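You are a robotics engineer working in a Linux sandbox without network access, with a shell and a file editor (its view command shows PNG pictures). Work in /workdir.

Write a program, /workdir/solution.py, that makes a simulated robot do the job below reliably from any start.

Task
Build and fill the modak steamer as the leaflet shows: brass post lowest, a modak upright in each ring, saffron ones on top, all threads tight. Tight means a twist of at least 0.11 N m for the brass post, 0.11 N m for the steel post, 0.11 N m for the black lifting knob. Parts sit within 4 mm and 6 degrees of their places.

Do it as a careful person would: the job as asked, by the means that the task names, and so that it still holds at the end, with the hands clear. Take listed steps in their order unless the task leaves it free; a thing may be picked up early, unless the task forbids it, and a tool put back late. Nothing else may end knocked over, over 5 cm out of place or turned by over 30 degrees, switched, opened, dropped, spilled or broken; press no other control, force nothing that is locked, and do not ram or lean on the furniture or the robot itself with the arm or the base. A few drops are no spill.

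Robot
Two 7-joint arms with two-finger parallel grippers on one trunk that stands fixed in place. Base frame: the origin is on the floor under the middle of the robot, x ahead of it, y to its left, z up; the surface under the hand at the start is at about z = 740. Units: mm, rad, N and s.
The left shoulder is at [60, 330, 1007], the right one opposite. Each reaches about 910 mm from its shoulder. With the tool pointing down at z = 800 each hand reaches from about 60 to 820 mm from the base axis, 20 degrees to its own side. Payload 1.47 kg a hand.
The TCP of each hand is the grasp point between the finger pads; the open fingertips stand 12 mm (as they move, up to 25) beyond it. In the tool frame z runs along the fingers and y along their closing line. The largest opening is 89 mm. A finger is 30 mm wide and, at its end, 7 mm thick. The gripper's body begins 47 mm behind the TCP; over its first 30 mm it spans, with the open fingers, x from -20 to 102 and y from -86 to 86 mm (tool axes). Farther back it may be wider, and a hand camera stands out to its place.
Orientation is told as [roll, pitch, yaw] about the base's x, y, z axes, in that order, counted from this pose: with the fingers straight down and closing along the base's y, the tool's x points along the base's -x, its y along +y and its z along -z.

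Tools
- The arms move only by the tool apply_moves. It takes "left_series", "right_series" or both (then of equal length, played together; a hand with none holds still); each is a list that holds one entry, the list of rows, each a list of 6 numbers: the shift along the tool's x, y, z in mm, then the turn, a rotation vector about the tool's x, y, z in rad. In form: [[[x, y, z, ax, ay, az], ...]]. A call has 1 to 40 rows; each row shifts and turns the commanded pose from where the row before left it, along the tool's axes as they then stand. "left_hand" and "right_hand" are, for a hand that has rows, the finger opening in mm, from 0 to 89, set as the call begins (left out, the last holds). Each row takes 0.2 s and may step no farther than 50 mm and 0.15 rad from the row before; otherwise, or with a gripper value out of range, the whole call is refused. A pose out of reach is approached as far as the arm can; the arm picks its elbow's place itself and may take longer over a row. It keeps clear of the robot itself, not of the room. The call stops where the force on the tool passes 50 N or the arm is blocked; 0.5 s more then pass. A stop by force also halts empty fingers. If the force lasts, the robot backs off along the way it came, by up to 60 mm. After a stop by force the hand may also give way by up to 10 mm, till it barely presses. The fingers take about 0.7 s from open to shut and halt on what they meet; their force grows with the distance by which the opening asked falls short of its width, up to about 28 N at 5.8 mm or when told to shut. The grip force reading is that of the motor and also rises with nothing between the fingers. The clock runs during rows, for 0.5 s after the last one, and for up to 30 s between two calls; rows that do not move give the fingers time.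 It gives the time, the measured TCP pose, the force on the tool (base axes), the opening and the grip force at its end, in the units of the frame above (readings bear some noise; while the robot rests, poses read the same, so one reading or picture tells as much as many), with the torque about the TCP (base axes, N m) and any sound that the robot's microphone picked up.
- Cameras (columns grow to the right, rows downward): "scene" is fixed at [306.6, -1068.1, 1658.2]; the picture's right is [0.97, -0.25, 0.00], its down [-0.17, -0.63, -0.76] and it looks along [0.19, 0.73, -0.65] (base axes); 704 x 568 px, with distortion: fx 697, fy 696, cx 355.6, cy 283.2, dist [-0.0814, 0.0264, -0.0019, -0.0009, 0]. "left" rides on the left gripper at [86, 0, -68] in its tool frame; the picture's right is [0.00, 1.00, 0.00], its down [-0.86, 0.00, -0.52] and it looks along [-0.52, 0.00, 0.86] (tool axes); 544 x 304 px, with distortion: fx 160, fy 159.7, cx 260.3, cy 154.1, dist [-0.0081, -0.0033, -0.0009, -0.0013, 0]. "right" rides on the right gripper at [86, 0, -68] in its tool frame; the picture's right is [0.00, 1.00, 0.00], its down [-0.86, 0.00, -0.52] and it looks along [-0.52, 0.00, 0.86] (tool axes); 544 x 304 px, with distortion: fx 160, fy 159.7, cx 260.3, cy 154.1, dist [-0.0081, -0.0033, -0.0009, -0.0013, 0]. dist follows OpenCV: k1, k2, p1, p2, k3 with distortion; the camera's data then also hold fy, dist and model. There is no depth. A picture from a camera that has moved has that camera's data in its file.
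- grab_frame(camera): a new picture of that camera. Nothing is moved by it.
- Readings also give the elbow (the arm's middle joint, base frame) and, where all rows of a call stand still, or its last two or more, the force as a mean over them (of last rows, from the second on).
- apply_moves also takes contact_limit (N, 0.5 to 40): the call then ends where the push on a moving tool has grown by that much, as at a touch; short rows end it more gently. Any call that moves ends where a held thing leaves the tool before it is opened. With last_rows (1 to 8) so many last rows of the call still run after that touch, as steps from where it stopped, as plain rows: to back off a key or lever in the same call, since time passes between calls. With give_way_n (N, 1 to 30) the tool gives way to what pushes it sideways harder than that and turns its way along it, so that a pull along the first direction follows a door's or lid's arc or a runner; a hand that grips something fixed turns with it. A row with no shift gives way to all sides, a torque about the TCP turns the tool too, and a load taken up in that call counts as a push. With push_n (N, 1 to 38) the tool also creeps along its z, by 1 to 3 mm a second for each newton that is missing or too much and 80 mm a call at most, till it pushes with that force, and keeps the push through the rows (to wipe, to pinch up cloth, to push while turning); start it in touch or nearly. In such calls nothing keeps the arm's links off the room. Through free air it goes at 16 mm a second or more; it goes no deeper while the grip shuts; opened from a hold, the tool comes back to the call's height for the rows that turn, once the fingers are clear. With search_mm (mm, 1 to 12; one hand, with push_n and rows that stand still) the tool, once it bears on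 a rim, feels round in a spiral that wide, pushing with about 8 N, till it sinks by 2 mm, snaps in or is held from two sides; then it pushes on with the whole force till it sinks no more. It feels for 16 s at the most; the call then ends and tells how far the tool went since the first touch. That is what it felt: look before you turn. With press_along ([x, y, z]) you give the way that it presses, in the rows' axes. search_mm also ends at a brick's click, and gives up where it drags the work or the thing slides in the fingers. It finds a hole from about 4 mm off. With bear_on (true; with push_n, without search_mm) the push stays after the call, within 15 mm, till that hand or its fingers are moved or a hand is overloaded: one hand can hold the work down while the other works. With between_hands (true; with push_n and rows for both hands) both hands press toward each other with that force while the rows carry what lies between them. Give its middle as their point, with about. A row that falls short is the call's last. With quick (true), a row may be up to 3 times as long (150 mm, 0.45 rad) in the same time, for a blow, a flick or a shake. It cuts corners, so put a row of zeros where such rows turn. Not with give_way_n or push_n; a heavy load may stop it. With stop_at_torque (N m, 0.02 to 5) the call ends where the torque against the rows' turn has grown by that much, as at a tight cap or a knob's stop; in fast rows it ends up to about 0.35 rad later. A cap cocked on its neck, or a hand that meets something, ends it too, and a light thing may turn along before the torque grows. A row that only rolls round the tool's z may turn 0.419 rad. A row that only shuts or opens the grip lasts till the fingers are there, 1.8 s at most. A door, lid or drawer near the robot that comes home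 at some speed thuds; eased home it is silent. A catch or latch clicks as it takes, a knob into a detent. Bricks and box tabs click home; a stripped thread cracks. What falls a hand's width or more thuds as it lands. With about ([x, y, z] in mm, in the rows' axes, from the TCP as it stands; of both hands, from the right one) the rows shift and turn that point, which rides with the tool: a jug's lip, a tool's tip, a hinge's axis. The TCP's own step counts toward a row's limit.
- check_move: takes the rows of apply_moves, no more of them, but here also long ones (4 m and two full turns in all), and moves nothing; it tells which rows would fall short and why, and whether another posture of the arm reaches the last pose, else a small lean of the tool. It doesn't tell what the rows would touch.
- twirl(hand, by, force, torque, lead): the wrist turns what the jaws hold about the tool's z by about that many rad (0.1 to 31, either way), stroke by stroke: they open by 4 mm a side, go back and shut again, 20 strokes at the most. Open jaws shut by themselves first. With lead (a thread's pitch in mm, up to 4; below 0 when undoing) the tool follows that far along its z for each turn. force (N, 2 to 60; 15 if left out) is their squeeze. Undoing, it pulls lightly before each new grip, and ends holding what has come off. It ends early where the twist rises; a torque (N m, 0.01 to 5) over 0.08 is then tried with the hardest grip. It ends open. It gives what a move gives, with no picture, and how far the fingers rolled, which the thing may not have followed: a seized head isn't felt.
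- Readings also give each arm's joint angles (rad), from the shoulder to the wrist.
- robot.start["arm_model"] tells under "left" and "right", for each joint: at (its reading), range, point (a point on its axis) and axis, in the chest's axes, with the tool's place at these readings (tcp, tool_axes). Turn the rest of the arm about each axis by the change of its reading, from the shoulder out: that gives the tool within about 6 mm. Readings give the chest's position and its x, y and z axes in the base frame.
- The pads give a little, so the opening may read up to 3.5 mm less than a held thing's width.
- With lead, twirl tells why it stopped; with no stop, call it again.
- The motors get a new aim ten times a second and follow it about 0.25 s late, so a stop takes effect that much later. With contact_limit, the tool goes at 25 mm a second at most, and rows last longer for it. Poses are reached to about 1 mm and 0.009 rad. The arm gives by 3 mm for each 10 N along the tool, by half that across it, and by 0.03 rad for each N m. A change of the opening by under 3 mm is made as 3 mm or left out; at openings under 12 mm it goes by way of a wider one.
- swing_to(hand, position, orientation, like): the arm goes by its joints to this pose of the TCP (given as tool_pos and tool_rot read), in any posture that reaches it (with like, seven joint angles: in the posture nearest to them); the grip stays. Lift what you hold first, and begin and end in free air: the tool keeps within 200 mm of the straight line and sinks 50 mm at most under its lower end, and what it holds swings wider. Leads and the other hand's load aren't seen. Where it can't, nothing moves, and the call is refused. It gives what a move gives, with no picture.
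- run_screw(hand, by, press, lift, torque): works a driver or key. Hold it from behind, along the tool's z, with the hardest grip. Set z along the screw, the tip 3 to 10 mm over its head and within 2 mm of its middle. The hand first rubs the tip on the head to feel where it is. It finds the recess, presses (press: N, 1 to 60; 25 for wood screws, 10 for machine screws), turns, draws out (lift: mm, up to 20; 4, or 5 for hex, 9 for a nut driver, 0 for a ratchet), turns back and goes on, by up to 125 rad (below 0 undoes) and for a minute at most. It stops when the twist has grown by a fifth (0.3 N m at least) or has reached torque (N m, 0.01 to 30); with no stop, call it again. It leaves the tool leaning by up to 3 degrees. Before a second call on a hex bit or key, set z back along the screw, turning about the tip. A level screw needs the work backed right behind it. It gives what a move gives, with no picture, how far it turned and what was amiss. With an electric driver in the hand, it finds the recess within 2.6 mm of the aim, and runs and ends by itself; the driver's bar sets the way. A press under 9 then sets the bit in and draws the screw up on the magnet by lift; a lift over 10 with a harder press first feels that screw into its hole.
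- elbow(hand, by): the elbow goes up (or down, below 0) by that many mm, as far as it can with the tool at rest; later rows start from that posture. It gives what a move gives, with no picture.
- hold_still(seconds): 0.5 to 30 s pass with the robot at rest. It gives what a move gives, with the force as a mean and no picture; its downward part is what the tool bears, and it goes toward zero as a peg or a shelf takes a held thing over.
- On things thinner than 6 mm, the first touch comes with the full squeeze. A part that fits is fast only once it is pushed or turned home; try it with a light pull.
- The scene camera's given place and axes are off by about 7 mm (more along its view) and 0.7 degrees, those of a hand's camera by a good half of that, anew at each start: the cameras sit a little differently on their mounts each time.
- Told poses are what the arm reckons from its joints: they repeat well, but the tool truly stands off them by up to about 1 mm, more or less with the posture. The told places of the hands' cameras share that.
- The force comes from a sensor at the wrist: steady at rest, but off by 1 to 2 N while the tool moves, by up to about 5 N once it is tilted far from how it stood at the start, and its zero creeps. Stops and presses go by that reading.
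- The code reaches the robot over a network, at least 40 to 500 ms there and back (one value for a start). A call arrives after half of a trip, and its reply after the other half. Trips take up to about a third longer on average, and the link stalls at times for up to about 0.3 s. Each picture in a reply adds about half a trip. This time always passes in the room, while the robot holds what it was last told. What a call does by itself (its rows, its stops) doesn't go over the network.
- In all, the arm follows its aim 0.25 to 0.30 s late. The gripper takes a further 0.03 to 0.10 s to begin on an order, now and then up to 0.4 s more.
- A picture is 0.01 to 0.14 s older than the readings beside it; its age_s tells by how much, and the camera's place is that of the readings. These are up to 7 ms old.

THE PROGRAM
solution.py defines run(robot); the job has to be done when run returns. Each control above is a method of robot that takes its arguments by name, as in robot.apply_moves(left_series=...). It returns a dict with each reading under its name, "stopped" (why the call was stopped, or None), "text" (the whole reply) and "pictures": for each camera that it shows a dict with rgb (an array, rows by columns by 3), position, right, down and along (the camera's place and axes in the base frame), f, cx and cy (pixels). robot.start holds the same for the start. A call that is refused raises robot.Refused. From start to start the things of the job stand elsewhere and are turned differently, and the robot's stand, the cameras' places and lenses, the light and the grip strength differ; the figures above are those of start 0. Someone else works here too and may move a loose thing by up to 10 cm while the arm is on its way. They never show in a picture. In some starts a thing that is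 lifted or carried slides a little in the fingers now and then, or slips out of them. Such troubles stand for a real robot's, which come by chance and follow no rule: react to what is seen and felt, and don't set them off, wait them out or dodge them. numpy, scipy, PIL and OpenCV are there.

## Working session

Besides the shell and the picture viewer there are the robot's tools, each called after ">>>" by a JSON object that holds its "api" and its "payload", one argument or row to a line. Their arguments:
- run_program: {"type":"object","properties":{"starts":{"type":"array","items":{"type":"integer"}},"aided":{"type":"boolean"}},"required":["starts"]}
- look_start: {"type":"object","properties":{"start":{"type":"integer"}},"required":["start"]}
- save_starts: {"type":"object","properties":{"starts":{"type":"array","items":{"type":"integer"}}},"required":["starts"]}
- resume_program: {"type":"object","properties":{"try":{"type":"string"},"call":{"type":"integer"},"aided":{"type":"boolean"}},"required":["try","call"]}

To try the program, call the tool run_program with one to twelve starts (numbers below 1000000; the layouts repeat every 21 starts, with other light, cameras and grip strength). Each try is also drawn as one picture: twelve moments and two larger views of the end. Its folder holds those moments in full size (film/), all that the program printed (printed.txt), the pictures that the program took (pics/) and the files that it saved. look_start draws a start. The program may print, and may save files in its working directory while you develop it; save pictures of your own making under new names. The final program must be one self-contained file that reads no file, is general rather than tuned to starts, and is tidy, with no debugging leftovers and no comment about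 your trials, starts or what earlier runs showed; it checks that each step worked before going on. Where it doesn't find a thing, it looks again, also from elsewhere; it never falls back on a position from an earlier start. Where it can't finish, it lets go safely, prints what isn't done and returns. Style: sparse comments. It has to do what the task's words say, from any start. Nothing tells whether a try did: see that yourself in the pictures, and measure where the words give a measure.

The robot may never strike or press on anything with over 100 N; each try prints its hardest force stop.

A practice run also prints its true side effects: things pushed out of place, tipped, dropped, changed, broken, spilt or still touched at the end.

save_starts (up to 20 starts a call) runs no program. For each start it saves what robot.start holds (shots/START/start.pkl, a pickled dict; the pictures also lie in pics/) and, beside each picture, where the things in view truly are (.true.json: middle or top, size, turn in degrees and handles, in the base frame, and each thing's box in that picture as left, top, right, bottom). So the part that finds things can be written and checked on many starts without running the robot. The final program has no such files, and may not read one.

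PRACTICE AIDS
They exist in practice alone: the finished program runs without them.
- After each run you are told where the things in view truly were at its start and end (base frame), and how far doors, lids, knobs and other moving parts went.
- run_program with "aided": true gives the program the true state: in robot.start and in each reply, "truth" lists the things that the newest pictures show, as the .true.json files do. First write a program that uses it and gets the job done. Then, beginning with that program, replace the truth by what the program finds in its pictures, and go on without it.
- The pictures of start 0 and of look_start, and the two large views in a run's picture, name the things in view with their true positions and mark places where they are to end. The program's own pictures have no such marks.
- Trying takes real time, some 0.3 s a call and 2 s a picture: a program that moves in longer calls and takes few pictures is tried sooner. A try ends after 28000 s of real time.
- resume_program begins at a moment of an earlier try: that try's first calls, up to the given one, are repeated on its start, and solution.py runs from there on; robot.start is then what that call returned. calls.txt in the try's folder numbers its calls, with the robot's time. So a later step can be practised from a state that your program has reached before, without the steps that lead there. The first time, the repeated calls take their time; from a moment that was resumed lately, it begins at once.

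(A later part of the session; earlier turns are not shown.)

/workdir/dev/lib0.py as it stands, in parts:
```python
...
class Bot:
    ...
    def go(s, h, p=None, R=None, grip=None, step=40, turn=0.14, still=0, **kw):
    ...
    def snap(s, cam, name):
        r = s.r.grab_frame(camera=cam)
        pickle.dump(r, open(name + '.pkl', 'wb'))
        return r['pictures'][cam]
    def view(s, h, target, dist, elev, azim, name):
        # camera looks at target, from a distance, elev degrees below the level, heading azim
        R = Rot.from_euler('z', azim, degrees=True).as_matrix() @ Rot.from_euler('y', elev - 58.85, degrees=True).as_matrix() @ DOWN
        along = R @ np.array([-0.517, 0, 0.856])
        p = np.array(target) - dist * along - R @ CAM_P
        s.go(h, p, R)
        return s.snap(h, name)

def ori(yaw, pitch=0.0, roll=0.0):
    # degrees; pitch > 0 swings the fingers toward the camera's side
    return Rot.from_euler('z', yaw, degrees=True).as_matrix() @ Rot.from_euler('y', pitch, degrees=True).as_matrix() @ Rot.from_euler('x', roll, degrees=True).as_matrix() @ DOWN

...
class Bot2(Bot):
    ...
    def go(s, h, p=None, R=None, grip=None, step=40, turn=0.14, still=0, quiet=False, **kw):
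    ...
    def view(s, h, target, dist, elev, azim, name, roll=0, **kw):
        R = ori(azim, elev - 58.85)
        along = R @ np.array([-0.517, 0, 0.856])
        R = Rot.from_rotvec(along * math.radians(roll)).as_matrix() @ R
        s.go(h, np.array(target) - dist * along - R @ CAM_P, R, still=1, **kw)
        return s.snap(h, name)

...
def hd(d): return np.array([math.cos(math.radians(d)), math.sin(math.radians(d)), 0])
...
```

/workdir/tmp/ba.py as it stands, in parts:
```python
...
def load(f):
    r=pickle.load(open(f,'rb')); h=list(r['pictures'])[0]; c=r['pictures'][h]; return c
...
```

```bash
cd /workdir && cat > dev/e10.py <<'EOF'
def run(robot):
    b = Bot2(robot); h = 'right'
    b.last = robot.hold_still(seconds=0.5)
    b.go(h, [600, -100, 960], ori(130), grip=89)
    b.view(h, [621, -50, 790], 130, 25, 20, 'a')
    b.view(h, [621, -50, 790], 130, 35, 60, 'b')
EOF
cat tmp/show.py | head -30; grep -n "" runs/015_start0/calls.txt | tail -2
```

```text
import sys, pickle, numpy as np, cv2
out=sys.argv[1]; sc=float(sys.argv[2]); cols=int(sys.argv[3]); ims=[]
for f in sys.argv[4:]:
    rot=f.endswith(':r'); f=f[:-2] if rot else f
    if f.endswith('.pkl'):
        r=pickle.load(open(f,'rb')); im=list(r['pictures'].values())[0]['rgb'][:,:,::-1].copy()
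    else: im=cv2.imread(f)
    if rot: im=im[::-1,::-1].copy()
    im=cv2.resize(im,None,fx=sc,fy=sc,interpolation=cv2.INTER_CUBIC)
    cv2.putText(im,f.split('/')[-1][:-4],(5,15),0,0.5,(0,0,255),1)
    ims.append(im)
H=max(i.shape[0] for i in ims); W=max(i.shape[1] for i in ims)
ims=[cv2.copyMakeBorder(i,0,H-i.shape[0],0,W-i.shape[1],0) for i in ims]
while len(ims)%cols: ims.append(np.zeros_like(ims[0]))
cv2.imwrite(out,np.vstack([np.hstack(ims[k:k+cols]) for k in range(0,len(ims),cols)]))
109:109 296.5 s apply_moves
110:110 297.9 s apply_moves
```

View /workdir/runs/015_start0/film.png

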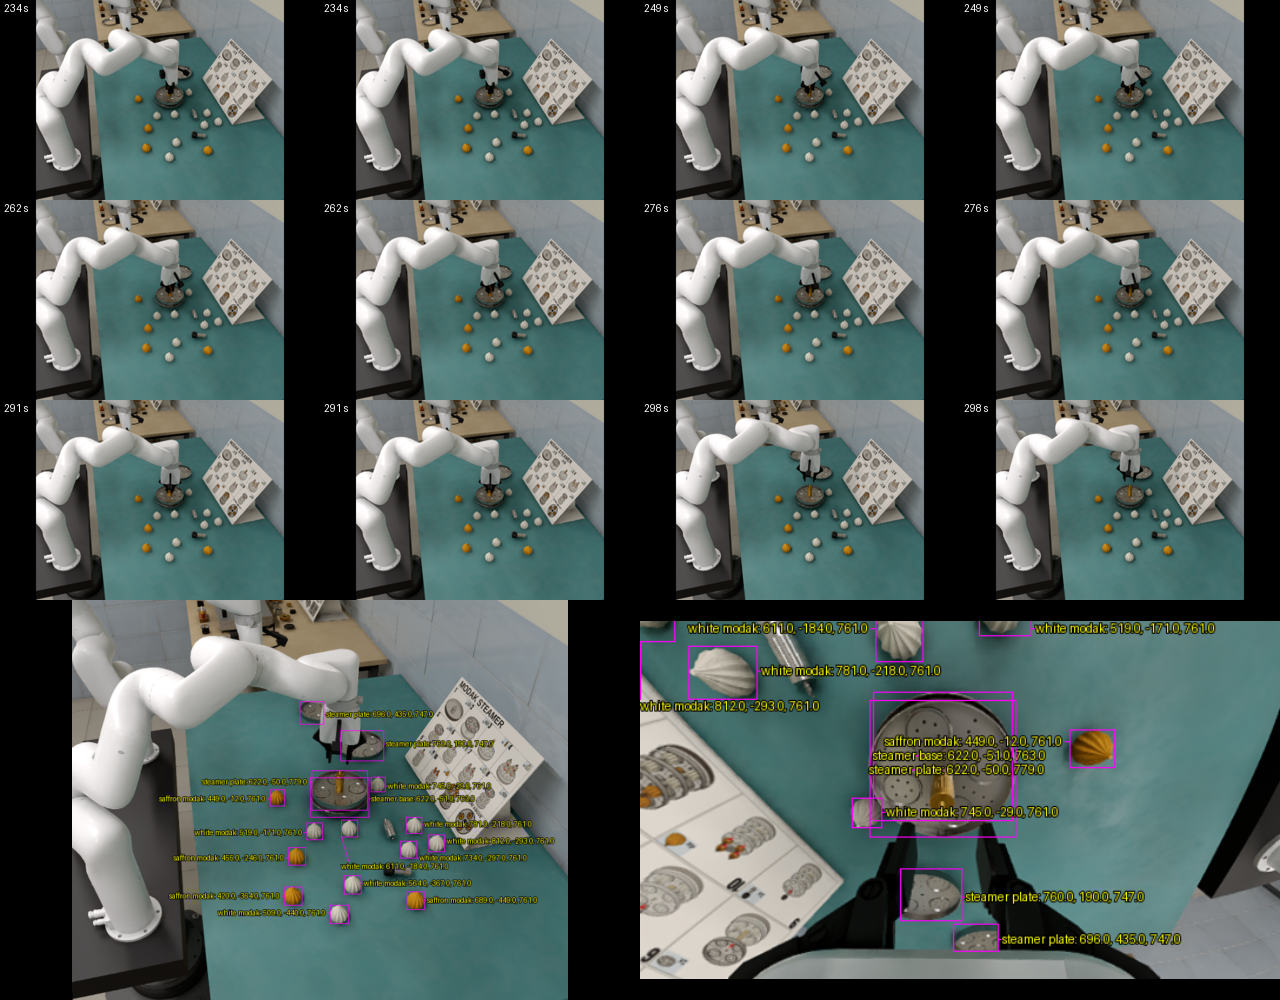

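```bash
cd /workdir && cat > dev/e10.py <<'EOF'
def run(robot):
    b = Bot2(robot); h = 'right'
    b.last = robot.hold_still(seconds=0.5)
    b.go(h, [600, -100, 980], ori(130), grip=89)
    for i, az in enumerate((20, 70, 120)):
        b.go(h, np.array([621, -50, 875]) - 20 * hd(az), ori(az, -15), still=1)
        b.snap(h, 'a%d' % i)
    b.go(h, [621, -50, 900], ori(120), grip=0, still=3)
    b.go(h, [621.5, -50.5, 880], still=1)
    b.go(h, [621.5, -50.5, 850], step=1, contact_limit=2)
    b.go(h, still=3)
    b.go(h, [621.5, -50.5, 900], still=1)
    b.go(h, [621.5 + 20, -50.5 + 35, 820], still=1)
    b.go(h, [621.5 + 20, -50.5 + 35, 780], step=1, contact_limit=2)
    b.go(h, still=3)
    b.go(h, [621.5+20, -50.5+35, 900], still=1)
EOF
cat dev/lib0.py dev/e10.py > solution.py
```

```text
(no output)
```

>>> {"api": "resume_program", "payload": {
  "try": "runs/015_start0",
  "call": 110
}}

```text
start 0: the program ran to its end; ended at 338 s after 18 calls; force stops 0; side effects: none; picture: runs/016_start0/film.png
truly, at the start (base frame, mm): steamer base middle [620.0, -50.0, 763.0], turned -90.0 degrees; steamer plate middle [507.0, 173.0, 747.0], turned -123.0 degrees; white modak middle [519.0, -171.0, 761.0], turned -167.0 degrees; white modak middle [734.0, -297.0, 761.0], turned -178.0 degrees; white modak middle [564.0, -367.0, 761.0], turned 107.0 degrees; white modak middle [611.0, -184.0, 761.0], turned 165.0 degrees; steamer plate middle [696.0, 435.0, 747.0], turned -34.0 degrees; white modak middle [745.0, -29.0, 761.0], turned 79.0 degrees; white modak middle [509.0, -440.0, 761.0], turned -174.0 degrees; white modak middle [812.0, -293.0, 761.0], turned -104.0 degrees; white modak middle [781.0, -218.0, 761.0], turned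 0.0 degrees; steamer plate middle [760.0, 190.0, 747.0], turned -65.0 degrees; saffron modak middle [455.0, -246.0, 761.0], turned 47.0 degrees; saffron modak middle [420.0, -364.0, 761.0], turned -63.0 degrees; saffron modak middle [689.0, -449.0, 761.0], turned -5.0 degrees; saffron modak middle [449.0, -12.0, 761.0], turned -53.0 degrees
truly, at the end (base frame, mm): steamer base middle [622.0, -51.0, 763.0], turned -93.0 degrees; steamer plate middle [622.0, -50.0, 779.0], turned -94.0 degrees; white modak middle [519.0, -171.0, 761.0], turned -167.0 degrees; white modak middle [734.0, -297.0, 761.0], turned -178.0 degrees; white modak middle [564.0, -367.0, 761.0], turned 107.0 degrees; white modak middle [611.0, -184.0, 761.0], turned 165.0 degrees; steamer plate middle [696.0, 435.0, 747.0], turned -34.0 degrees; white modak middle [745.0, -29.0, 761.0], turned 79.0 degrees; white modak middle [509.0, -440.0, 761.0], turned -174.0 degrees; white modak middle [812.0, -293.0, 761.0], turned -104.0 degrees; white modak middle [781.0, -218.0, 761.0], turned 0.0 degrees; steamer plate middle [760.0, 190.0, 747.0], turned -65.0 degrees; saffron modak middle [455.0, -246.0, 761.0], turned 47.0 degrees; saffron modak middle [420.0, -364.0, 761.0], turned -63.0 degrees; saffron modak middle [689.0, -449.0, 761.0], turned -5.0 degrees; saffron modak middle [449.0, -12.0, 761.0], turned -53.0 degrees
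r [599.9 -99.8 979.1] e [-0.1  0.2 -0.9] [ 0.3 -0.1  0.1] F [-1.3, -0.7, 0.4] T [0.1, -0.19, 0.0] w 88.8 0.0 q7 1.24/1.24
r [602.5 -57.5 874.4] e [ 0.3 -0.7 -0.6] [-0.   0.1 -0.1] F [-0.3, -0.2, 0.7] T [0.01, -0.03, 0.01] w 88.8 0.2 q7 -2.74/-2.75
r [613.7 -68.8 875. ] e [-0.5 -0.   0. ] [-0.3 -0.3  0.1] F [-0.3, -0.2, 0.7] T [0.0, -0.03, 0.0] w 88.8 0.1 q7 2.01/2.00
r [631.5 -67.5 875.4] e [ 0.5 -0.2  0.4] [0.1 0.2 0. ] F [-1.2, -0.5, 0.8] T [0.04, -0.18, -0.05] w 88.8 0.0 q7 1.21/1.22
r [620.8 -50.  899.5] e [-0.2  0.  -0.5] [0.2 0.2 0.2] F [-1.2, -0.7, 0.8] T [0.11, -0.18, 0.0] w 0.0 19.4 q7 1.41/1.42
r [621.3 -50.7 879.9] e [-0.2 -0.2 -0.1] [0. 0. 0.] F [-1.3, -0.7, 0.8] T [0.11, -0.19, 0.0] w 0.0 18.9 q7 1.41/1.41
STOP stopped in row 11 (right hand): the force on the tool changed by as much as was asked; the commanded pose now lies on the row's line, as far along as the tool got
r [622.  -50.1 870.9] e [ 0.5  0.4 20.9] [0. 0. 0.] F [-1.2, -0.7, 1.2] T [0.1, -0.18, 0.0] w 0.0 22.1 q7 1.41/1.40
r [622.  -50.1 870.9] e [0. 0. 0.] [0. 0. 0.] F [-1.2, -0.6, 1.0] T [0.08, -0.17, 0.0] w 0.0 19.1 q7 1.41/1.41
r [621.  -50.7 900.7] e [-0.5 -0.2  0.7] [ 0.1 -0.1 -0. ] F [-1.0, -0.2, 0.8] T [0.03, -0.16, 0.01] w 0.0 19.1 q7 1.41/1.41
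r [642.2 -15.8 818.8] e [ 0.7 -0.3 -1.2] [-0.1  0.1  0. ] F [-1.4, -0.5, 0.8] T [0.07, -0.21, 0.0] w 0.0 19.3 q7 1.44/1.44
STOP stopped in row 20 (right hand): the force on the tool changed by as much as was asked; the commanded pose now lies on the row's line, as far along as the tool got
r [642.  -15.7 801.3] e [ 0.5 -0.2 21.3] [0. 0. 0.] F [-1.1, -0.6, 1.5] T [0.09, -0.17, 0.0] w 0.0 22.0 q7 1.44/1.43
r [642.  -15.7 801.3] e [0. 0. 0.] [0. 0. 0.] F [-1.3, -0.6, 1.2] T [0.08, -0.18, 0.0] w 0.0 22.2 q7 1.44/1.44
r [641.1 -15.3 900.4] e [-0.4  0.2  0.4] [0. 0. 0.] F [-1.2, -0.6, 0.8] T [0.09, -0.18, 0.0] w 0.0 19.0 q7 1.46/1.45
```

```bash
cd /workdir && python3 tmp/crop.py 170,20,370,260,3,3 runs/016_start0/a0.pkl runs/016_start0/a1.pkl runs/016_start0/a2.pkl; cat tmp/crop.py
```

```text
import sys, pickle, numpy as np, cv2
x0,y0,x1,y1,sc,cols=[int(a) for a in sys.argv[1].split(',')]; ims=[]
for f in sys.argv[2:]:
    im=list(pickle.load(open(f,'rb'))['pictures'].values())[0]['rgb'][::-1,::-1,::-1] if f.endswith('pkl') else cv2.imread(f)[::-1,::-1]
    im=cv2.resize(im[y0:y1,x0:x1].copy(),None,fx=sc,fy=sc,interpolation=cv2.INTER_CUBIC)
    cv2.putText(im,f.split('/')[-1][:-4],(5,15),0,0.5,(0,0,255),1); ims.append(im)
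while len(ims)%cols: ims.append(np.zeros_like(ims[0]))
cv2.imwrite('tmp/a.png',np.vstack([np.hstack(ims[k:k+cols]) for k in range(0,len(ims),cols)]))
```

View /workdir/tmp/a.png

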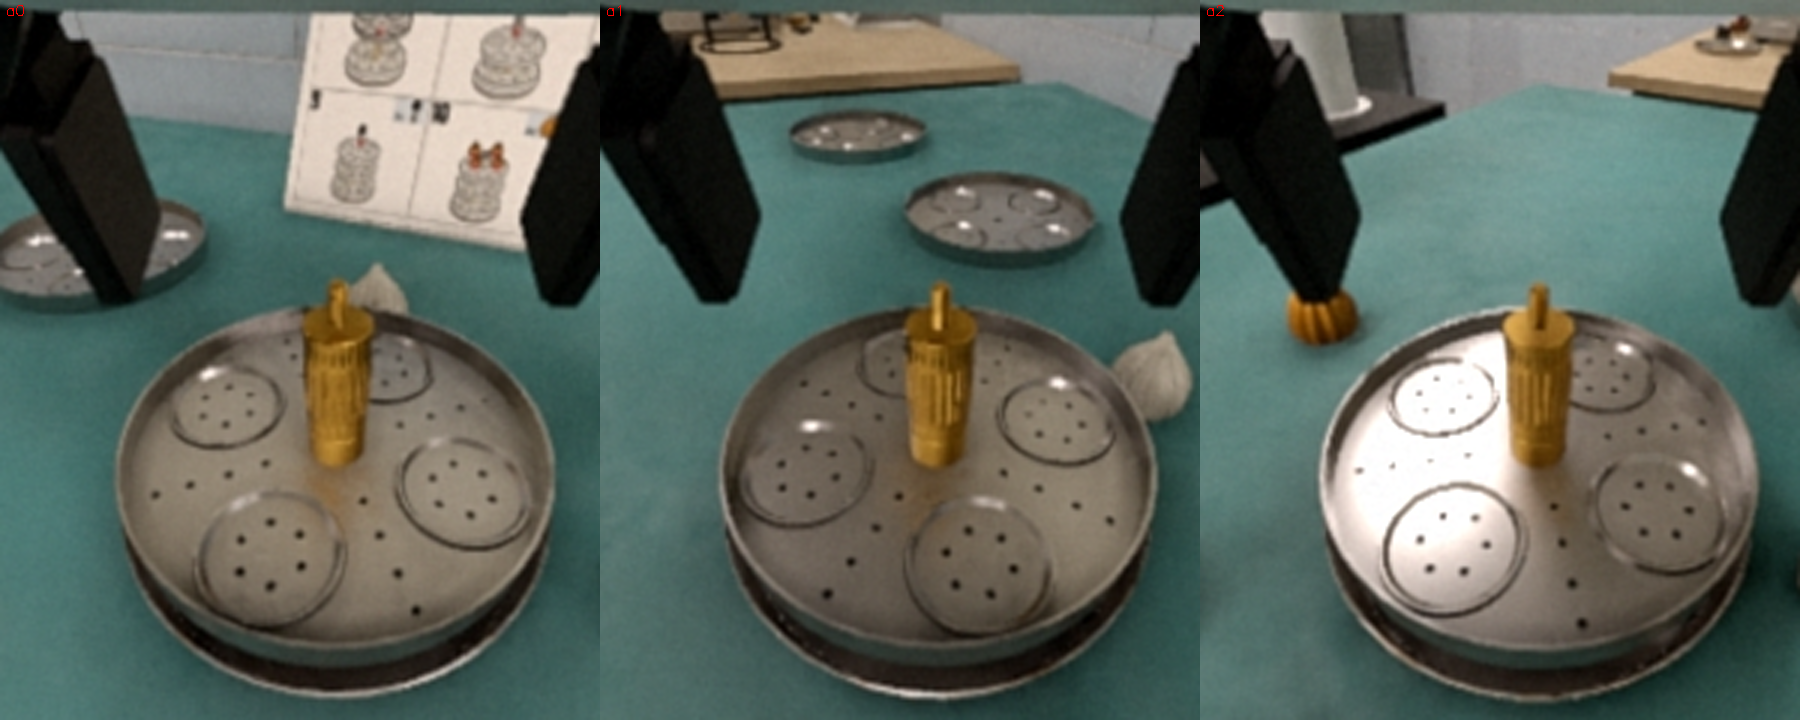

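```bash
cd /workdir && python3 - <<'EOF'
import json, collections
c=collections.Counter()
for s in range(21):
    t=json.load(open(f'shots/{s}/pics/000_scene.true.json'))
    L=t if isinstance(t,list) else t.get('things',t)
    for o in L:
        c[(o['name'],tuple(o['size']),tuple(sorted(o.keys())))]+=1
for k,v in c.items(): print(k,v)
EOF
cat > dev/e11.py <<'EOF'
def run(robot):
    b = Bot2(robot); h = 'right'; UP = np.array([0, 0, 1.])
    M = [(519, -171), (734, -297), (564, -367), (611, -184), (509, -440), (455, -246), (420, -364), (689, -449)]
    W = [42, 40, 39, 38, 37, 36, 34, 31]
    b.go(h, [500, -300, 900], ori(150), quiet=True)
    for m, w in zip(M, W):
        P = np.r_[m, 0.]
        b.go(h, P + 830 * UP, ori(180), grip=54, quiet=True)
        b.go(h, P + 769 * UP, step=15, quiet=True)
        b.go(h, P + 769 * UP, quiet=True, still=2)
        f0 = b.last['right_mean force']
        b.go(h, grip=w, still=5, quiet=True)
        print(w, 'closed', b.last['right_grip_width'], b.last['right_grasp_force'], b.last['right_mean force'], f0)
        b.go(h, P + 800 * UP, step=10, still=5, quiet=True)
        print('   lifted', b.last['right_grip_width'], b.last['right_grasp_force'], b.last['right_mean force'], b.last['stopped'])
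        b.snap(h, 'm%d' % w)
        b.go(h, P + 769.5 * UP, step=8, still=1, quiet=True)
        b.go(h, grip=54, still=3, quiet=True)
        b.go(h, P + 830 * UP, quiet=True)
EOF
cat dev/lib0.py dev/e11.py > solution.py
```

```text
('steamer base', (166.0, 166.0, 46.0), ('box', 'centre', 'foot_top_z', 'name', 'size', 'tilt', 'yaw')) 21
('steamer plate', (156.0, 156.0, 15.0), ('centre', 'foot_top_z', 'name', 'size', 'tilt', 'yaw')) 2
('white modak', (40.0, 40.0, 43.0), ('centre', 'foot_top_z', 'name', 'size', 'tilt', 'yaw')) 4
('white modak', (40.0, 40.0, 43.0), ('box', 'centre', 'foot_top_z', 'name', 'size', 'tilt', 'yaw')) 164
('steamer plate', (156.0, 156.0, 15.0), ('box', 'centre', 'foot_top_z', 'name', 'size', 'tilt', 'yaw')) 61
('saffron modak', (40.0, 40.0, 43.0), ('box', 'centre', 'foot_top_z', 'name', 'size', 'tilt', 'yaw')) 80
('saffron modak', (40.0, 40.0, 43.0), ('centre', 'foot_top_z', 'name', 'size', 'tilt', 'yaw')) 4
```

>>> {"api": "run_program", "payload": {
  "starts": [0]
}}

```text
start 0: the program ran to its end; ended at 117 s after 73 calls; force stops 0; side effects: none; picture: runs/017_start0/film.png
truly, at the start (base frame, mm): steamer base middle [620.0, -50.0, 763.0], turned -90.0 degrees; steamer plate middle [507.0, 173.0, 747.0], turned -123.0 degrees; white modak middle [519.0, -171.0, 761.0], turned -167.0 degrees; white modak middle [734.0, -297.0, 761.0], turned -178.0 degrees; white modak middle [564.0, -367.0, 761.0], turned 107.0 degrees; white modak middle [611.0, -184.0, 761.0], turned 165.0 degrees; steamer plate middle [696.0, 435.0, 747.0], turned -34.0 degrees; white modak middle [745.0, -29.0, 761.0], turned 79.0 degrees; white modak middle [509.0, -440.0, 761.0], turned -174.0 degrees; white modak middle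 [812.0, -293.0, 761.0], turned -104.0 degrees; white modak middle [781.0, -218.0, 761.0], turned 0.0 degrees; steamer plate middle [760.0, 190.0, 747.0], turned -65.0 degrees; saffron modak middle [455.0, -246.0, 761.0], turned 47.0 degrees; saffron modak middle [420.0, -364.0, 761.0], turned -63.0 degrees; saffron modak middle [689.0, -449.0, 761.0], turned -5.0 degrees; saffron modak middle [449.0, -12.0, 761.0], turned -53.0 degrees
truly, at the end (base frame, mm): steamer base middle [620.0, -50.0, 763.0], turned -90.0 degrees; steamer plate middle [507.0, 173.0, 747.0], turned -123.0 degrees; white modak middle [519.0, -171.0, 761.0], turned -167.0 degrees; white modak middle [734.0, -298.0, 761.0], turned -178.0 degrees; white modak middle [564.0, -369.0, 761.0], turned 105.0 degrees; white modak middle [611.0, -185.0, 761.0], turned 165.0 degrees; steamer plate middle [696.0, 435.0, 747.0], turned -34.0 degrees; white modak middle [745.0, -29.0, 761.0], turned 79.0 degrees; white modak middle [509.0, -440.0, 761.0], turned -173.0 degrees; white modak middle [812.0, -293.0, 761.0], turned -104.0 degrees; white modak middle [781.0, -218.0, 761.0], turned 0.0 degrees; steamer plate middle [760.0, 190.0, 747.0], turned -65.0 degrees; saffron modak middle [455.0, -246.0, 761.0], turned 47.0 degrees; saffron modak middle [403.0, -422.0, 761.0], turned -62.0 degrees; saffron modak middle [688.0, -450.0, 761.0], turned -6.0 degrees; saffron modak middle [449.0, -12.0, 761.0], turned -53.0 degrees
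42 closed 41.9 0.0 [0.09, -0.04, 0.1] [0.13, -0.09, 0.08]
   lifted 41.9 0.0 [0.01, -0.04, 0.14] None
40 closed 40.0 0.2 [0.01, -0.16, 0.33] [0.02, -0.15, 0.25]
   lifted 40.0 0.1 [-0.19, -0.12, 0.2] None
39 closed 38.7 0.0 [-0.14, -0.02, 0.33] [-0.14, 0.0, 0.33]
   lifted 38.7 0.1 [-0.11, 0.06, 0.09] None
38 closed 38.4 1.3 [-0.17, -0.25, 0.4] [-0.21, -0.18, 0.33]
   lifted 38.4 0.5 [-0.12, -0.26, -0.17] None
37 closed 38.4 5.7 [-0.39, -0.39, 0.59] [-0.37, -0.31, 0.4]
   lifted 38.4 5.4 [-0.45, -0.19, -0.15] None
36 closed 37.6 4.8 [-0.43, -0.39, 0.72] [-0.38, -0.31, 0.54]
   lifted 37.6 4.6 [-0.5, -0.13, 0.02] None
34 closed 34.4 0.1 [-0.65, -0.23, 0.57] [-0.62, -0.24, 0.57]
   lifted 34.4 0.1 [-0.67, -0.13, 0.47] None
31 closed 36.8 25.9 [-0.77, -0.16, 0.71] [-0.72, -0.14, 0.52]
   lifted 36.8 26.2 [-0.69, -0.27, -0.14] None
```

```bash
cd /workdir && python3 - <<'EOF'
import pickle, json, numpy as np
np.set_printoptions(precision=2, suppress=True, linewidth=200)
for s in range(21):
    st=pickle.load(open(f'shots/{s}/start.pkl','rb'))
    t=json.load(open(f'shots/{s}/pics/000_scene.true.json'))
    L=t if isinstance(t,list) else t.get('things',t)
    S={h:np.array(st['arm_model'][h]['point'][0])+st['chest position'] for h in('left','right')}
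    pl=[np.array(o['centre'][:2]) for o in L if 'plate' in o['name']]
    mo=[np.array(o['centre'][:2]) for o in L if 'modak' in o['name']]
    d=lambda p,h:np.linalg.norm(p-S[h][:2])
    print(s, st['chest position'], np.round(st['chest axes'][0],3), 'pl',[int(d(p,'left')) for p in pl], 'mo', sorted(int(min(d(p,'left'),d(p,'right'))) for p in mo)[-4:], st['left_tool_pos'], st['right_tool_pos'])
m=st['arm_model']['left']
for k,v in m.items(): print(k,np.array(v))
EOF
```

```text
0 [-0.1, -0.1, 1007.1] [1. 0. 0.] pl [473, 644, 713] mo [674, 729, 748, 753] [516.5, -3.2, 1019.9] [430.0, -474.6, 996.0]
1 [0.1, -0.0, 1006.8] [1. 0. 0.] pl [486, 716, 742] mo [702, 750, 786, 857] [440.9, 230.2, 1004.0] [435.9, -156.4, 1039.0]
2 [-0.1, 0.1, 1007.1] [1. 0. 0.] pl [477, 588, 751] mo [699, 718, 747, 779] [473.6, 246.8, 988.8] [469.3, -644.3, 1025.8]
3 [0.1, 0.1, 1006.9] [1. 0. 0.] pl [485, 493, 803] mo [649, 698, 703, 724] [383.8, 77.6, 1085.2] [389.0, -250.4, 1059.0]
4 [-0.1, 0.1, 1006.9] [1. 0. 0.] pl [481, 671, 710] mo [626, 696, 723, 777] [419.6, 195.6, 1065.7] [467.5, -263.9, 987.1]
5 [0.1, 0.1, 1006.8] [1. 0. 0.] pl [494, 660, 748] mo [652, 709, 714, 760] [389.8, 37.5, 1075.5] [406.8, -345.4, 1025.1]
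6 [0.2, -0.1, 1007.0] [1. 0. 0.] pl [500, 574, 727] mo [645, 681, 724, 788] [384.8, 74.3, 1061.8] [511.0, -328.6, 1034.4]
7 [-0.1, -0.0, 1007.1] [1. 0. 0.] pl [453, 607, 684] mo [703, 771, 807, 813] [430.1, 170.8, 1004.6] [416.9, -201.1, 1016.7]
8 [0.0, -0.0, 1007.2] [1. 0. 0.] pl [521, 542, 824] mo [664, 681, 689, 768] [372.3, 119.7, 1082.8] [591.1, -308.5, 999.9]
9 [-0.1, 0.0, 1007.0] [1. 0. 0.] pl [318, 740, 663] mo [688, 727, 752, 786] [453.5, 261.6, 1004.5] [442.5, -134.8, 1046.4]
10 [0.1, 0.1, 1007.0] [1. 0. 0.] pl [376, 635, 622] mo [656, 725, 775, 804] [457.4, 300.0, 1059.5] [429.1, -173.1, 999.4]
11 [0.0, -0.1, 1007.0] [1. 0. 0.] pl [406, 505, 639] mo [657, 665, 774, 805] [422.8, 188.2, 1073.6] [432.2, -165.1, 1072.6]
12 [-0.0, 0.0, 1006.9] [1. 0. 0.] pl [429, 666, 647] mo [605, 650, 700, 753] [447.9, 116.0, 1041.1] [464.9, -232.8, 1014.8]
13 [0.2, -0.0, 1007.1] [1. 0. 0.] pl [423, 555, 691] mo [711, 728, 754, 788] [455.7, 230.8, 989.4] [383.9, -566.8, 1078.1]
14 [0.2, -0.1, 1007.0] [1. 0. 0.] pl [477, 587, 725] mo [661, 701, 765, 826] [400.8, 230.8, 1088.1] [451.8, -99.5, 989.3]
15 [0.2, 0.1, 1006.9] [1. 0. 0.] pl [445, 569, 737] mo [615, 645, 698, 724] [412.2, 211.5, 1058.4] [442.9, -134.7, 986.2]
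16 [0.2, -0.0, 1006.9] [1. 0. 0.] pl [445, 629, 685] mo [698, 713, 755, 788] [433.6, 161.8, 1044.6] [435.4, -156.4, 1016.8]
17 [-0.1, 0.0, 1007.0] [1. 0. 0.] pl [429, 525, 756] mo [642, 707, 725, 789] [373.0, 119.6, 1084.7] [412.5, -210.5, 1060.1]
18 [0.0, -0.1, 1006.8] [1. 0. 0.] pl [487, 616, 738] mo [704, 759, 764, 812] [385.6, 68.0, 1061.1] [556.4, -287.0, 980.6]
19 [0.1, 0.2, 1007.0] [1. 0. 0.] pl [398, 628, 716] mo [707, 710, 738, 773] [482.3, 203.5, 995.8] [418.7, -196.5, 1009.6]
20 [0.0, -0.1, 1007.0] [1. 0. 0.] pl [456, 578, 768] mo [619, 647, 689, 769] [462.7, 7.3, 1008.8] [460.9, -444.7, 993.5]
at [ 0.4   0.14  0.29  1.76 -0.04  1.25 -2.43]
range [[-3.05  3.05]
 [-2.02  2.06]
 [-3.05  3.05]
 [-0.05  3.16]
 [-3.05  3.05]
 [-1.66  3.11]
 [-3.05  3.05]]
point [[ 60.  330.    0. ]
 [ 60.  330.    0. ]
 [ 97.3 314.1 290.2]
 [137.1 280.6 283.2]
 [405.   56.1 248.8]
 [405.   56.1 248.8]
 [462.7   6.8 151.8]]
axis [[ 0.    0.   -1.  ]
 [ 0.39  0.92  0.  ]
 [-0.13  0.05 -0.99]
 [ 0.64  0.77 -0.04]
 [-0.72  0.62  0.31]
 [ 0.65  0.76  0.  ]
 [ 0.   -0.    1.  ]]
slides [False False False False False False False]
tcp [462.7   6.9   2. ]
tool_axes [[-1. -0.  0.]
 [-0.  1.  0.]
 [-0.  0. -1.]]
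```

```bash
cd /workdir && ls runs/017_start0 runs/017_start0/pics | head -50; cat runs/017_start0/pics/*right.json | head -40; df -h . | tail -1; python3 - <<'EOF'
import pickle
r=pickle.load(open('runs/017_start0/m37.pkl','rb'))
print(r.keys()); print({k:(v if k!='rgb' else v.shape) for k,v in r['pictures']['right'].items()})
EOF
python3 tmp/show.py tmp/a.png 1.5 2 runs/017_start0/m37.pkl runs/017_start0/m36.pkl runs/017_start0/m34.pkl runs/017_start0/m42.pkl
```

```text
runs/017_start0:
calls.txt
film
film.png
m31.pkl
m34.pkl
m36.pkl
m37.pkl
m38.pkl
m39.pkl
m40.pkl
m42.pkl
pics
printed.txt
solution.py

runs/017_start0/pics:
000_left.json
000_left.png
000_right.json
000_right.png
000_scene.json
000_scene.png
009_right.json
009_right.png
020_right.json
020_right.png
032_right.json
032_right.png
043_right.json
043_right.png
055_right.json
055_right.png
066_right.json
066_right.png
077_right.json
077_right.png
089_right.json
089_right.png
{"position": [343.9, -473.8, 1063.8], "right": [-0.0019, 1.0, 0.0001], "down": [0.8559, 0.0016, 0.5171], "along": [0.5172, 0.001, -0.8559], "f": 160.0, "cx": 260.3, "cy": 154.1, "fy": 159.7, "dist": [-0.0081, -0.0033, -0.0009, -0.0013, 0], "model": "radial", "age_s": 0.094}{"position": [605.9, -169.0, 868.1], "right": [0.0033, -1.0, 0.0011], "down": [-0.8575, -0.0023, 0.5145], "along": [-0.5145, -0.0026, -0.8575], "f": 160.0, "cx": 260.3, "cy": 154.1, "fy": 159.7, "dist": [-0.0081, -0.0033, -0.0009, -0.0013, 0], "model": "radial", "age_s": 0.091}{"position": [820.7, -296.1, 867.7], "right": [-0.0038, -1.0, -0.0005], "down": [-0.8562, 0.003, 0.5167], "along": [-0.5167, 0.0024, -0.8562], "f": 160.0, "cx": 260.3, "cy": 154.1, "fy": 159.7, "dist": [-0.0081, -0.0033, -0.0009, -0.0013, 0], "model": "radial", "age_s": 0.081}{"position": [650.9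, -365.4, 868.2], "right": [-0.0037, -1.0, -0.0006], "down": [-0.8561, 0.0028, 0.5167], "along": [-0.5167, 0.0024, -0.8562], "f": 160.0, "cx": 260.3, "cy": 154.1, "fy": 159.7, "dist": [-0.0081, -0.0033, -0.0009, -0.0013, 0], "model": "radial", "age_s": 0.089}{"position": [697.8, -182.9, 867.6], "right": [0.002, -1.0, -0.0003], "down": [-0.8558, -0.0018, 0.5174], "along": [-0.5174, -0.0007, -0.8558], "f": 160.0, "cx": 260.3, "cy": 154.1, "fy": 159.7, "dist": [-0.0081, -0.0033, -0.0009, -0.0013, 0], "model": "radial", "age_s": 0.062}{"position": [595.4, -438.5, 866.9], "right": [0.0034, -1.0, 0.0043], "down": [-0.8571, -0.0007, 0.5151], "along": [-0.5151, -0.0054, -0.8571], "f": 160.0, "cx": 260.3, "cy": 154.1, "fy": 159.7, "dist": [-0.0081, -0.0033, -0.0009, -0.0013, 0], "model": "radial", "age_s": 0.076}{"position": [542.1, -245.4, 867.8], "right": [0.003, -1.0, 0.0042], "down": [-0.8572, -0.0004, 0.5151], "along": [-0.515, -0.0052, -0.8572], "f": 160.0, "cx": 260.3, "cy": 154.1, "fy": 159.7, "dist": [-0.0081, -0.0033, -0.0009, -0.0013, 0], "model": "radial", "age_s": 0.083}{"position": [507.2, -363.0, 867.0], "right": [-0.003, -1.0, -0.0016], "down": [-0.8542, 0.0017, 0.52], "along": [-0.52, 0.0029, -0.8542], "f": 160.0, "cx": 260.3, "cy": 154.1, "fy": 159.7, "dist": [-0.0081, -0.0033, -0.0009, -0.0013, 0], "model": "radial", "age_s": 0.07}{"position": [775.8, -448.2, 868.1], "right": [-0.003, -1.0, -0.0027], "down": [-0.8562, 0.0013, 0.5166], "along": [-0.5166, 0.0038, -0.8562], "f": 160.0, "cx": 260.3, "cy": 154.1, "fy": 159.7, "dist": [-0.0081, -0.0033, -0.0009, -0.0013, 0], "model": "radial", "age_s": 0.084}/dev/vda        252G  1.6G   80G   2% /
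dict_keys(['stopped', 'text', 'taken', 'pictures'])
{'position': array([ 595.4, -438.5,  866.9]), 'right': array([ 0.0034, -1.    ,  0.0043]), 'down': array([-8.571e-01, -7.000e-04,  5.151e-01]), 'along': array([-0.5151, -0.0054, -0.8571]), 'f': 160.0, 'cx': 260.3, 'cy': 154.1, 'fy': 159.7, 'dist': array([-0.0081, -0.0033, -0.0009, -0.0013,  0.    ]), 'model': 'radial', 'age_s': 0.076, 'rgb': (304, 544, 3)}
```

View /workdir/tmp/a.png

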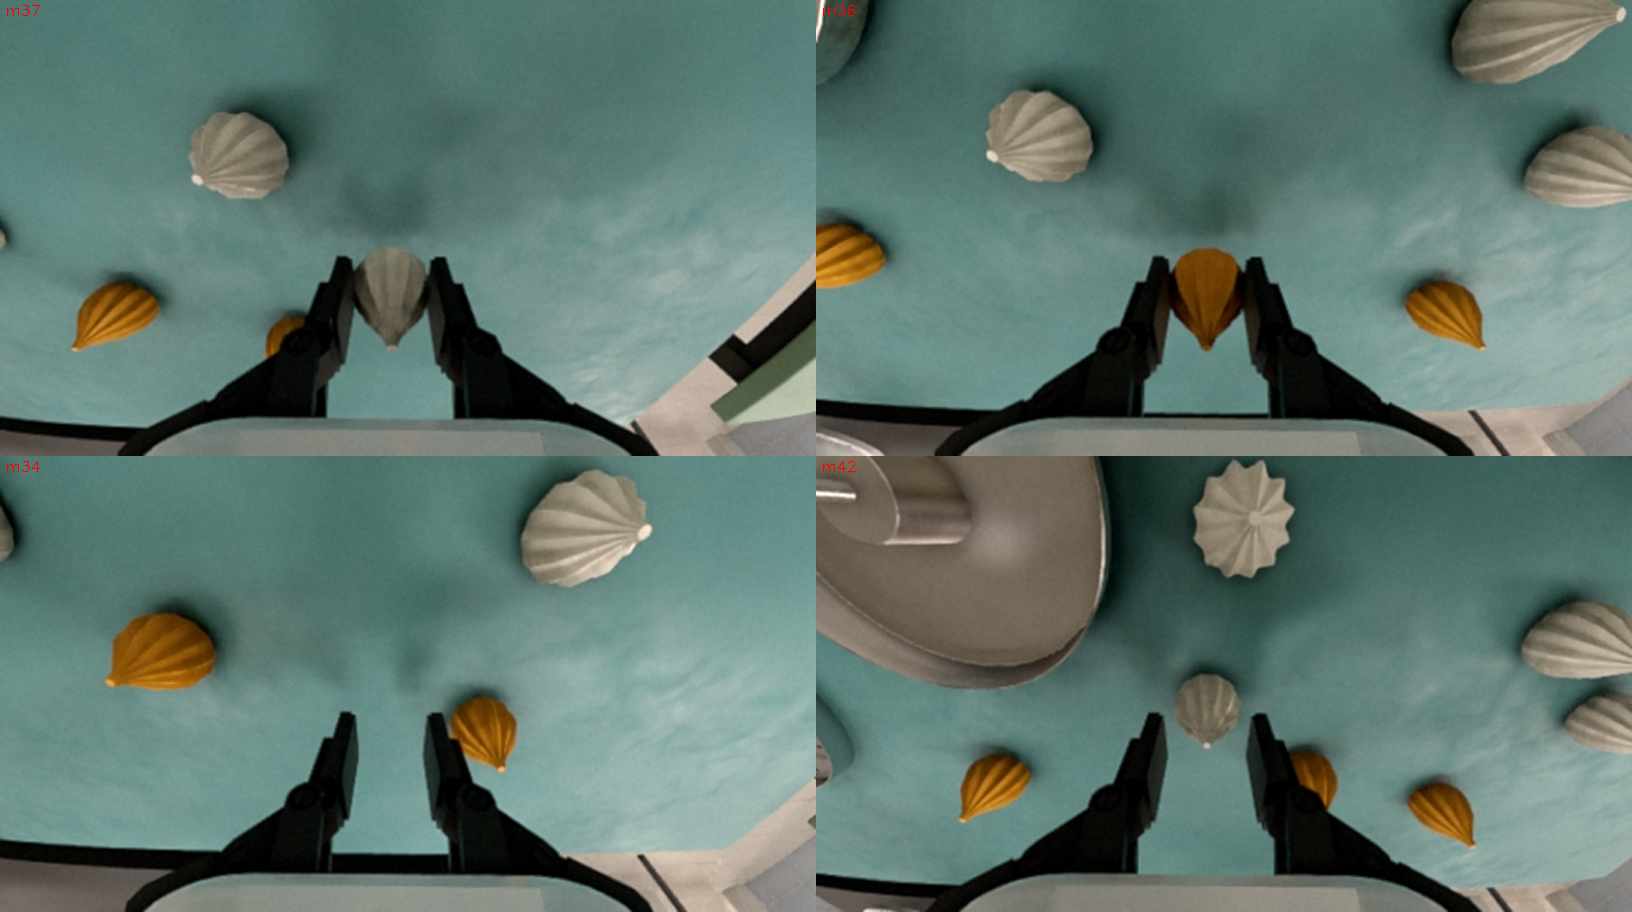

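```bash
mkdir -p /workdir/src && cd /workdir && cat > src/a_geometry.py <<'EOF'
"""Builds and fills the modak steamer. Lengths are in mm, headings and tilts in degrees."""
import itertools
import math
from dataclasses import dataclass

import cv2
import numpy as np
from scipy import ndimage
from scipy.optimize import least_squares, minimize
from scipy.spatial.transform import Rotation

TABLE = 740.0
UP = np.array([0.0, 0.0, 1.0])
DOWN = np.diag([-1.0, 1.0, -1.0])
CAMERA = np.array([86.0, 0.0, -68.0])


class Trouble(Exception):
    """A step did not work out."""


# ---------------------------------------------------------------- geometry

def unit(v):
    return np.asarray(v, float) / np.linalg.norm(v)


def toward(degrees):
    return np.array([math.cos(math.radians(degrees)), math.sin(math.radians(degrees)), 0.0])


def heading_of(v):
    return math.degrees(math.atan2(v[1], v[0]))


def wrapped(degrees, period=360.0):
    return (degrees + period / 2) % period - period / 2


def apart(a, b):
    return math.hypot(a[0] - b[0], a[1] - b[1])


def at_height(p, z):
    return np.array([p[0], p[1], z], float)


def turn(vector):
    return cv2.Rodrigues(np.asarray(vector, float))[0]


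def turn_vector(R):
    return cv2.Rodrigues(np.ascontiguousarray(R))[0].ravel()


def about(axis, degrees):
    return turn(np.asarray(axis, float) * math.radians(degrees))


def attitude(yaw, pitch=0.0, roll=0.0):
    """Tool axes; the camera is on the side opposite to yaw, and pitch swings the fingers to that side."""
    return about(UP, yaw) @ about([0, 1, 0], pitch) @ about([1, 0, 0], roll) @ DOWN


def pose(p, R=np.eye(3)):
    T = np.eye(4)
    T[:3, :3], T[:3, 3] = R, p
    return T


def shifted(T, by):
    return pose(T[:3, 3] + by, T[:3, :3])


def placed(T, points):
    return np.asarray(points, float) @ T[:3, :3].T + T[:3, 3]


def between(A, B, step=40.0, winding=0):
    """Poses from A to B: the tool's z swings the short way while the tool spins about it."""
    normal = np.cross(A[:3, 2], B[:3, 2])
    size = np.linalg.norm(normal)
    swing = normal / max(size, 1e-9) * math.atan2(size, A[:3, 2] @ B[:3, 2])
    rest = (turn(swing) @ A[:3, :3]).T @ B[:3, :3]
    spin = math.atan2(rest[1, 0], rest[0, 0]) + 2 * math.pi * winding
    shift = B[:3, 3] - A[:3, 3]
    n = max(1, math.ceil(max(np.linalg.norm(shift) / step, (np.linalg.norm(swing) + abs(spin)) / 0.145)))
    return [pose(A[:3, 3] + f * shift, turn(f * swing) @ A[:3, :3] @ turn(f * spin * UP))
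            for f in np.arange(1, n + 1) / n]

EOF
cat > src/c_arm.py <<'EOF'

# ---------------------------------------------------------------- arms

def fingertip(opening):
    return float(np.interp(opening, [20, 40, 56, 72, 89], [25, 24, 22.5, 19.5, 12]))


def block(xs, ys, zs):
    return np.array(list(itertools.product(xs, ys, zs)), float)


def finger_points(opening):
    tip, out = fingertip(opening), []
    for back, thick in ((0, 7.5), (6, 7.5), (12, 13), (20, 14), (28, 15), (36, 18), (44, 27), (54, 36), (64, 45)):
        ys = opening / 2 + np.array([0.5, thick / 2, thick])
        out.append(block(np.linspace(-15, 15, 6), np.r_[ys, -ys].clip(-86, 86), [tip - back]))
    return np.vstack(out)


PALM = block(np.linspace(-20, 20, 5), np.linspace(-50, 50, 11), [-47])
HOUSING = np.vstack([
    block([-12, 12], [-86, -70, 70, 86], [-55, -75]),
    block([-28, 0, 28], np.linspace(-52, 52, 7), [-75, -100]),
    block([-38, 0, 38], np.linspace(-45, 45, 7), [-125, -150]),
    block([-58, -45], [-16, 0, 16], [-85, -108, -130]),
    block([45, 60], [-13, 0, 13], [-95]),
    *(block([x], [-13, 0, 13], [z]) for x, z in ((75, -73), (84, -67), (93, -62), (103, -77), (112, -92)))])


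class Arm:
    def __init__(self, robot, side):
        self.robot, self.side, self.reading = robot, side, robot.start
        model, chest = robot.start["arm_model"][side], np.array(robot.start["chest position"])
        self.zero, self.limits = np.array(model["at"]), np.array(model["range"])
        self.points = np.array(model["point"]) + chest
        self.axes = np.array([unit(a) for a in model["axis"]])
        self.rest = pose(np.array(model["tcp"]) + chest, Rotation.from_matrix(np.array(model["tool_axes"]).T).as_matrix())
        self.crosses = np.array([np.cross(np.eye(3), a) for a in self.axes])
        self.shoulder = self.points[0]
        self.mount = None
        self.opening = 89.0
        self.load = None

    def read(self, name):
        return np.array(self.reading[f"{self.side}_{name}"], float)

    @property
    def tool(self):
        return pose(self.read("tool_pos"), Rotation.from_euler("xyz", self.read("tool_rot")).as_matrix() @ DOWN)

    @property
    def joints(self):
        return self.read("joint angles")

    def outward(self, p):
        return heading_of(np.asarray(p)[:2] - self.shoulder[:2])

    def forward(self, q):
        d = (q - self.zero)[:, None, None]
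        links = np.tile(np.eye(4), (7, 1, 1))
        links[:, :3, :3] += np.sin(d) * self.crosses + (1 - np.cos(d)) * self.crosses @ self.crosses
        links[:, :3, 3] = self.points - np.einsum("nij,nj->ni", links[:, :3, :3], self.points)
        for i in range(1, 7):
            links[i] = links[i - 1] @ links[i]
        points = np.einsum("nij,nj->ni", links[:, :3, :3], self.points) + links[:, :3, 3]
        return links[6] @ self.rest, points, np.einsum("nij,nj->ni", links[:, :3, :3], self.axes)

    def follow(self, q, T, rounds=12):
        """The joints and their places once the arm has followed to a near pose, or None if it cannot."""
        for _ in range(rounds):
            now, points, axes = self.forward(q)
            error = np.r_[(T[:3, 3] - now[:3, 3]) / 300, turn_vector(T[:3, :3] @ now[:3, :3].T)]
            if np.abs(error).max() < 2e-3:
                return q, points
            J = np.vstack([np.cross(axes, now[:3, 3] - points).T / 300, axes.T])
            step = J.T @ np.linalg.solve(J @ J.T + 1e-3 * np.eye(6), error)
            q = q + step / max(1.0, np.abs(step).max() / 0.4)
        return None

    def comfortable(self, q, points, slack=0.0):
        return (np.all(q > self.limits[:, 0] + 0.1 + 3 * slack) and np.all(q < self.limits[:, 1] - 0.1 - 3 * slack)
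                and q[5] > 0.22 + slack and abs(q[4]) < 1.8 - 3 * slack and q[3] < 2.7
                and np.linalg.norm(points[5] - self.shoulder) < 645 - 40 * slack)

    def posture(self, T):
        """The joints for a pose with the elbow up, or None."""
        if np.linalg.norm(T[:3, 3] - 247 * T[:3, 2] - self.shoulder) > 740:
            return None
        q = np.array([math.radians(self.outward(T[:3, 3] - 247 * T[:3, 2])) * self.axes[0, 2], 0.4, 0, 1.6, 0, 1.2, 0])
        rest = self.forward(q)[0][:3, :3].T @ T[:3, :3]
        spin = math.atan2(rest[1, 0] - rest[0, 1], rest[0, 0] + rest[1, 1])
        q[6] = spin * np.sign(self.axes[6] @ self.rest[:3, 2])
        found = self.follow(q, T, 25)
        if found is None:
            return None
        found[0][6] = wrapped(found[0][6], 2 * math.pi)
        return found if self.comfortable(*found, slack=0.05) else None

    def trace(self, q, path):
        states = []
        for T in path:
            state = self.follow(q, T)
            if state is None or not self.comfortable(*state):
                return None
            q = state[0]
            states.append(state)
        return states

    def play(self, path, opening=None, **options):
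        """Runs through the poses; gives why the arm stopped early, if it did."""
        rows, last = [], self.tool
        for T in path:
            step = np.linalg.inv(last) @ T
            rows.append([float(v) for v in np.r_[step[:3, 3], turn_vector(step[:3, :3])]])
            last = T
        if opening is not None:
            options[f"{self.side}_hand"] = self.opening = float(opening)
        for i in range(0, len(rows), 40):
            self.reading = self.robot.apply_moves(**{f"{self.side}_series": [rows[i:i + 40]]}, **options)
            if self.reading["stopped"]:
                return self.reading["stopped"]
        return None

    def move(self, T, step=30.0, opening=None):
        stopped = self.play(between(self.tool, T, step), opening)
        if stopped:
            raise Trouble(stopped)

    def settle(self, T, within=0.35):
        for _ in range(3):
            now = self.tool
            if np.abs(now[:3, 3] - T[:3, 3]).max() < within and np.abs(now[:3, :3] - T[:3, :3]).max() < 0.007:
                return
            self.move(T)

    def grip(self, opening):
        self.play([self.tool] * 4, opening)
        return float(self.read("grip_width"))

    def picture(self):
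        return Picture(self.robot.grab_frame(camera=self.side)["pictures"][self.side], self)

EOF
cat > tmp/fake.py <<'EOF'
import pickle, numpy as np
class Fake:
    def __init__(s, n): s.start = pickle.load(open(f'/workdir/shots/{n}/start.pkl','rb'))
EOF
cat > tmp/t1.py <<'EOF'
import sys,time; sys.path.insert(0,'tmp')
from fake import Fake
exec(open('src/a_geometry.py').read()); exec(open('src/c_arm.py').read())
np.set_printoptions(precision=2, suppress=True, linewidth=200)
for side in ('left','right'):
    a=Arm(Fake(0),side)
    print(a.forward(a.joints)[0][:3,3], a.tool[:3,3])
    print(a.forward(a.joints+0.1)[0][:3,3])
    for z,pitch in ((770,0),(960,0),(770,20),(770,35),(770,45),(770,-42)):
        for yaw in (180,90):
            t=time.time(); ok=[]
            for d in range(150,900,5):
                T=pose(at_height(a.shoulder+[d,0,0],z),attitude(yaw if pitch>=0 else yaw+180-40*(yaw==180),pitch))
                s=a.posture(T)
                if s: ok.append(d); last=s[0]
            print(side,z,pitch,yaw,ok[:1],ok[-1:],len(ok)*5,last,'%.1f ms'%((time.time()-t)/150*1000))
EOF
python3 tmp/t1.py
```

```text
[ 516.39   -3.25 1020.42] [ 516.5   -3.2 1019.9]
[383.77 -61.02 936.98]
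left 770 0 180 [350] [715] 370 [-0.    1.19  0.    0.75  0.    1.2  -0.  ] 0.4 ms
left 770 0 90 [350] [715] 370 [-0.    1.19  0.    0.75  0.    1.2  -1.57] 0.4 ms
left 960 0 180 [260] [685] 430 [-0.    0.9   0.    0.72 -0.    1.52 -0.  ] 0.4 ms
left 960 0 90 [260] [685] 430 [-0.    0.9   0.    0.72 -0.    1.52 -1.57] 0.4 ms
left 770 20 180 [640] [795] 160 [-0.    1.26  0.    0.74  0.    0.79 -0.  ] 0.6 ms
left 770 20 90 [325] [710] 390 [-0.15  1.21  0.12  0.75  0.25  1.24 -1.77] 0.4 ms
left 770 35 180 [805] [840] 40 [-0.    1.34  0.    0.72  0.    0.47 -0.  ] 0.7 ms
left 770 35 90 [295] [700] 410 [-0.26  1.25  0.2   0.74  0.43  1.31 -1.9 ] 0.4 ms
left 770 45 180 [] [] 0 [-0.26  1.25  0.2   0.74  0.43  1.31 -1.9 ] 0.8 ms
left 770 45 90 [270] [690] 425 [-0.33  1.29  0.25  0.74  0.53  1.37 -1.98] 0.4 ms
left 770 -42 180 [510] [820] 135 [-0.21  1.34  0.32  0.74  0.43  0.64  1.94] 0.7 ms
left 770 -42 90 [275] [695] 425 [-0.31  1.29  0.23  0.71  0.5   1.36  1.19] 0.4 ms
[ 429.77 -475.27  996.09] [ 430.  -474.6  996. ]
[ 400.25 -365.6   926.06]
right 770 0 180 [350] [715] 370 [ 0.    1.19 -0.    0.75  0.    1.2  -0.  ] 0.4 ms
right 770 0 90 [350] [715] 370 [ 0.    1.19 -0.    0.75  0.    1.2   1.57] 0.4 ms
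right 960 0 180 [260] [685] 430 [ 0.    0.9  -0.    0.72  0.    1.52 -0.  ] 0.4 ms
right 960 0 90 [260] [685] 430 [ 0.    0.9  -0.    0.72  0.    1.52  1.57] 0.4 ms
right 770 20 180 [640] [795] 160 [ 0.    1.26 -0.    0.74  0.    0.79 -0.  ] 0.6 ms
right 770 20 90 [325] [710] 390 [ 0.15  1.21 -0.12  0.75 -0.25  1.24  1.77] 0.4 ms
right 770 35 180 [805] [840] 40 [ 0.    1.34 -0.    0.72  0.    0.47 -0.  ] 0.7 ms
right 770 35 90 [295] [700] 410 [ 0.26  1.25 -0.2   0.74 -0.43  1.31  1.9 ] 0.4 ms
right 770 45 180 [] [] 0 [ 0.26  1.25 -0.2   0.74 -0.43  1.31  1.9 ] 0.8 ms
right 770 45 90 [270] [690] 425 [ 0.33  1.29 -0.25  0.74 -0.53  1.37  1.98] 0.4 ms
right 770 -42 180 [510] [820] 135 [ 0.21  1.34 -0.32  0.74 -0.43  0.64 -1.94] 0.7 ms
right 770 -42 90 [275] [695] 425 [ 0.31  1.29 -0.23  0.71 -0.5   1.36 -1.19] 0.4 ms
```

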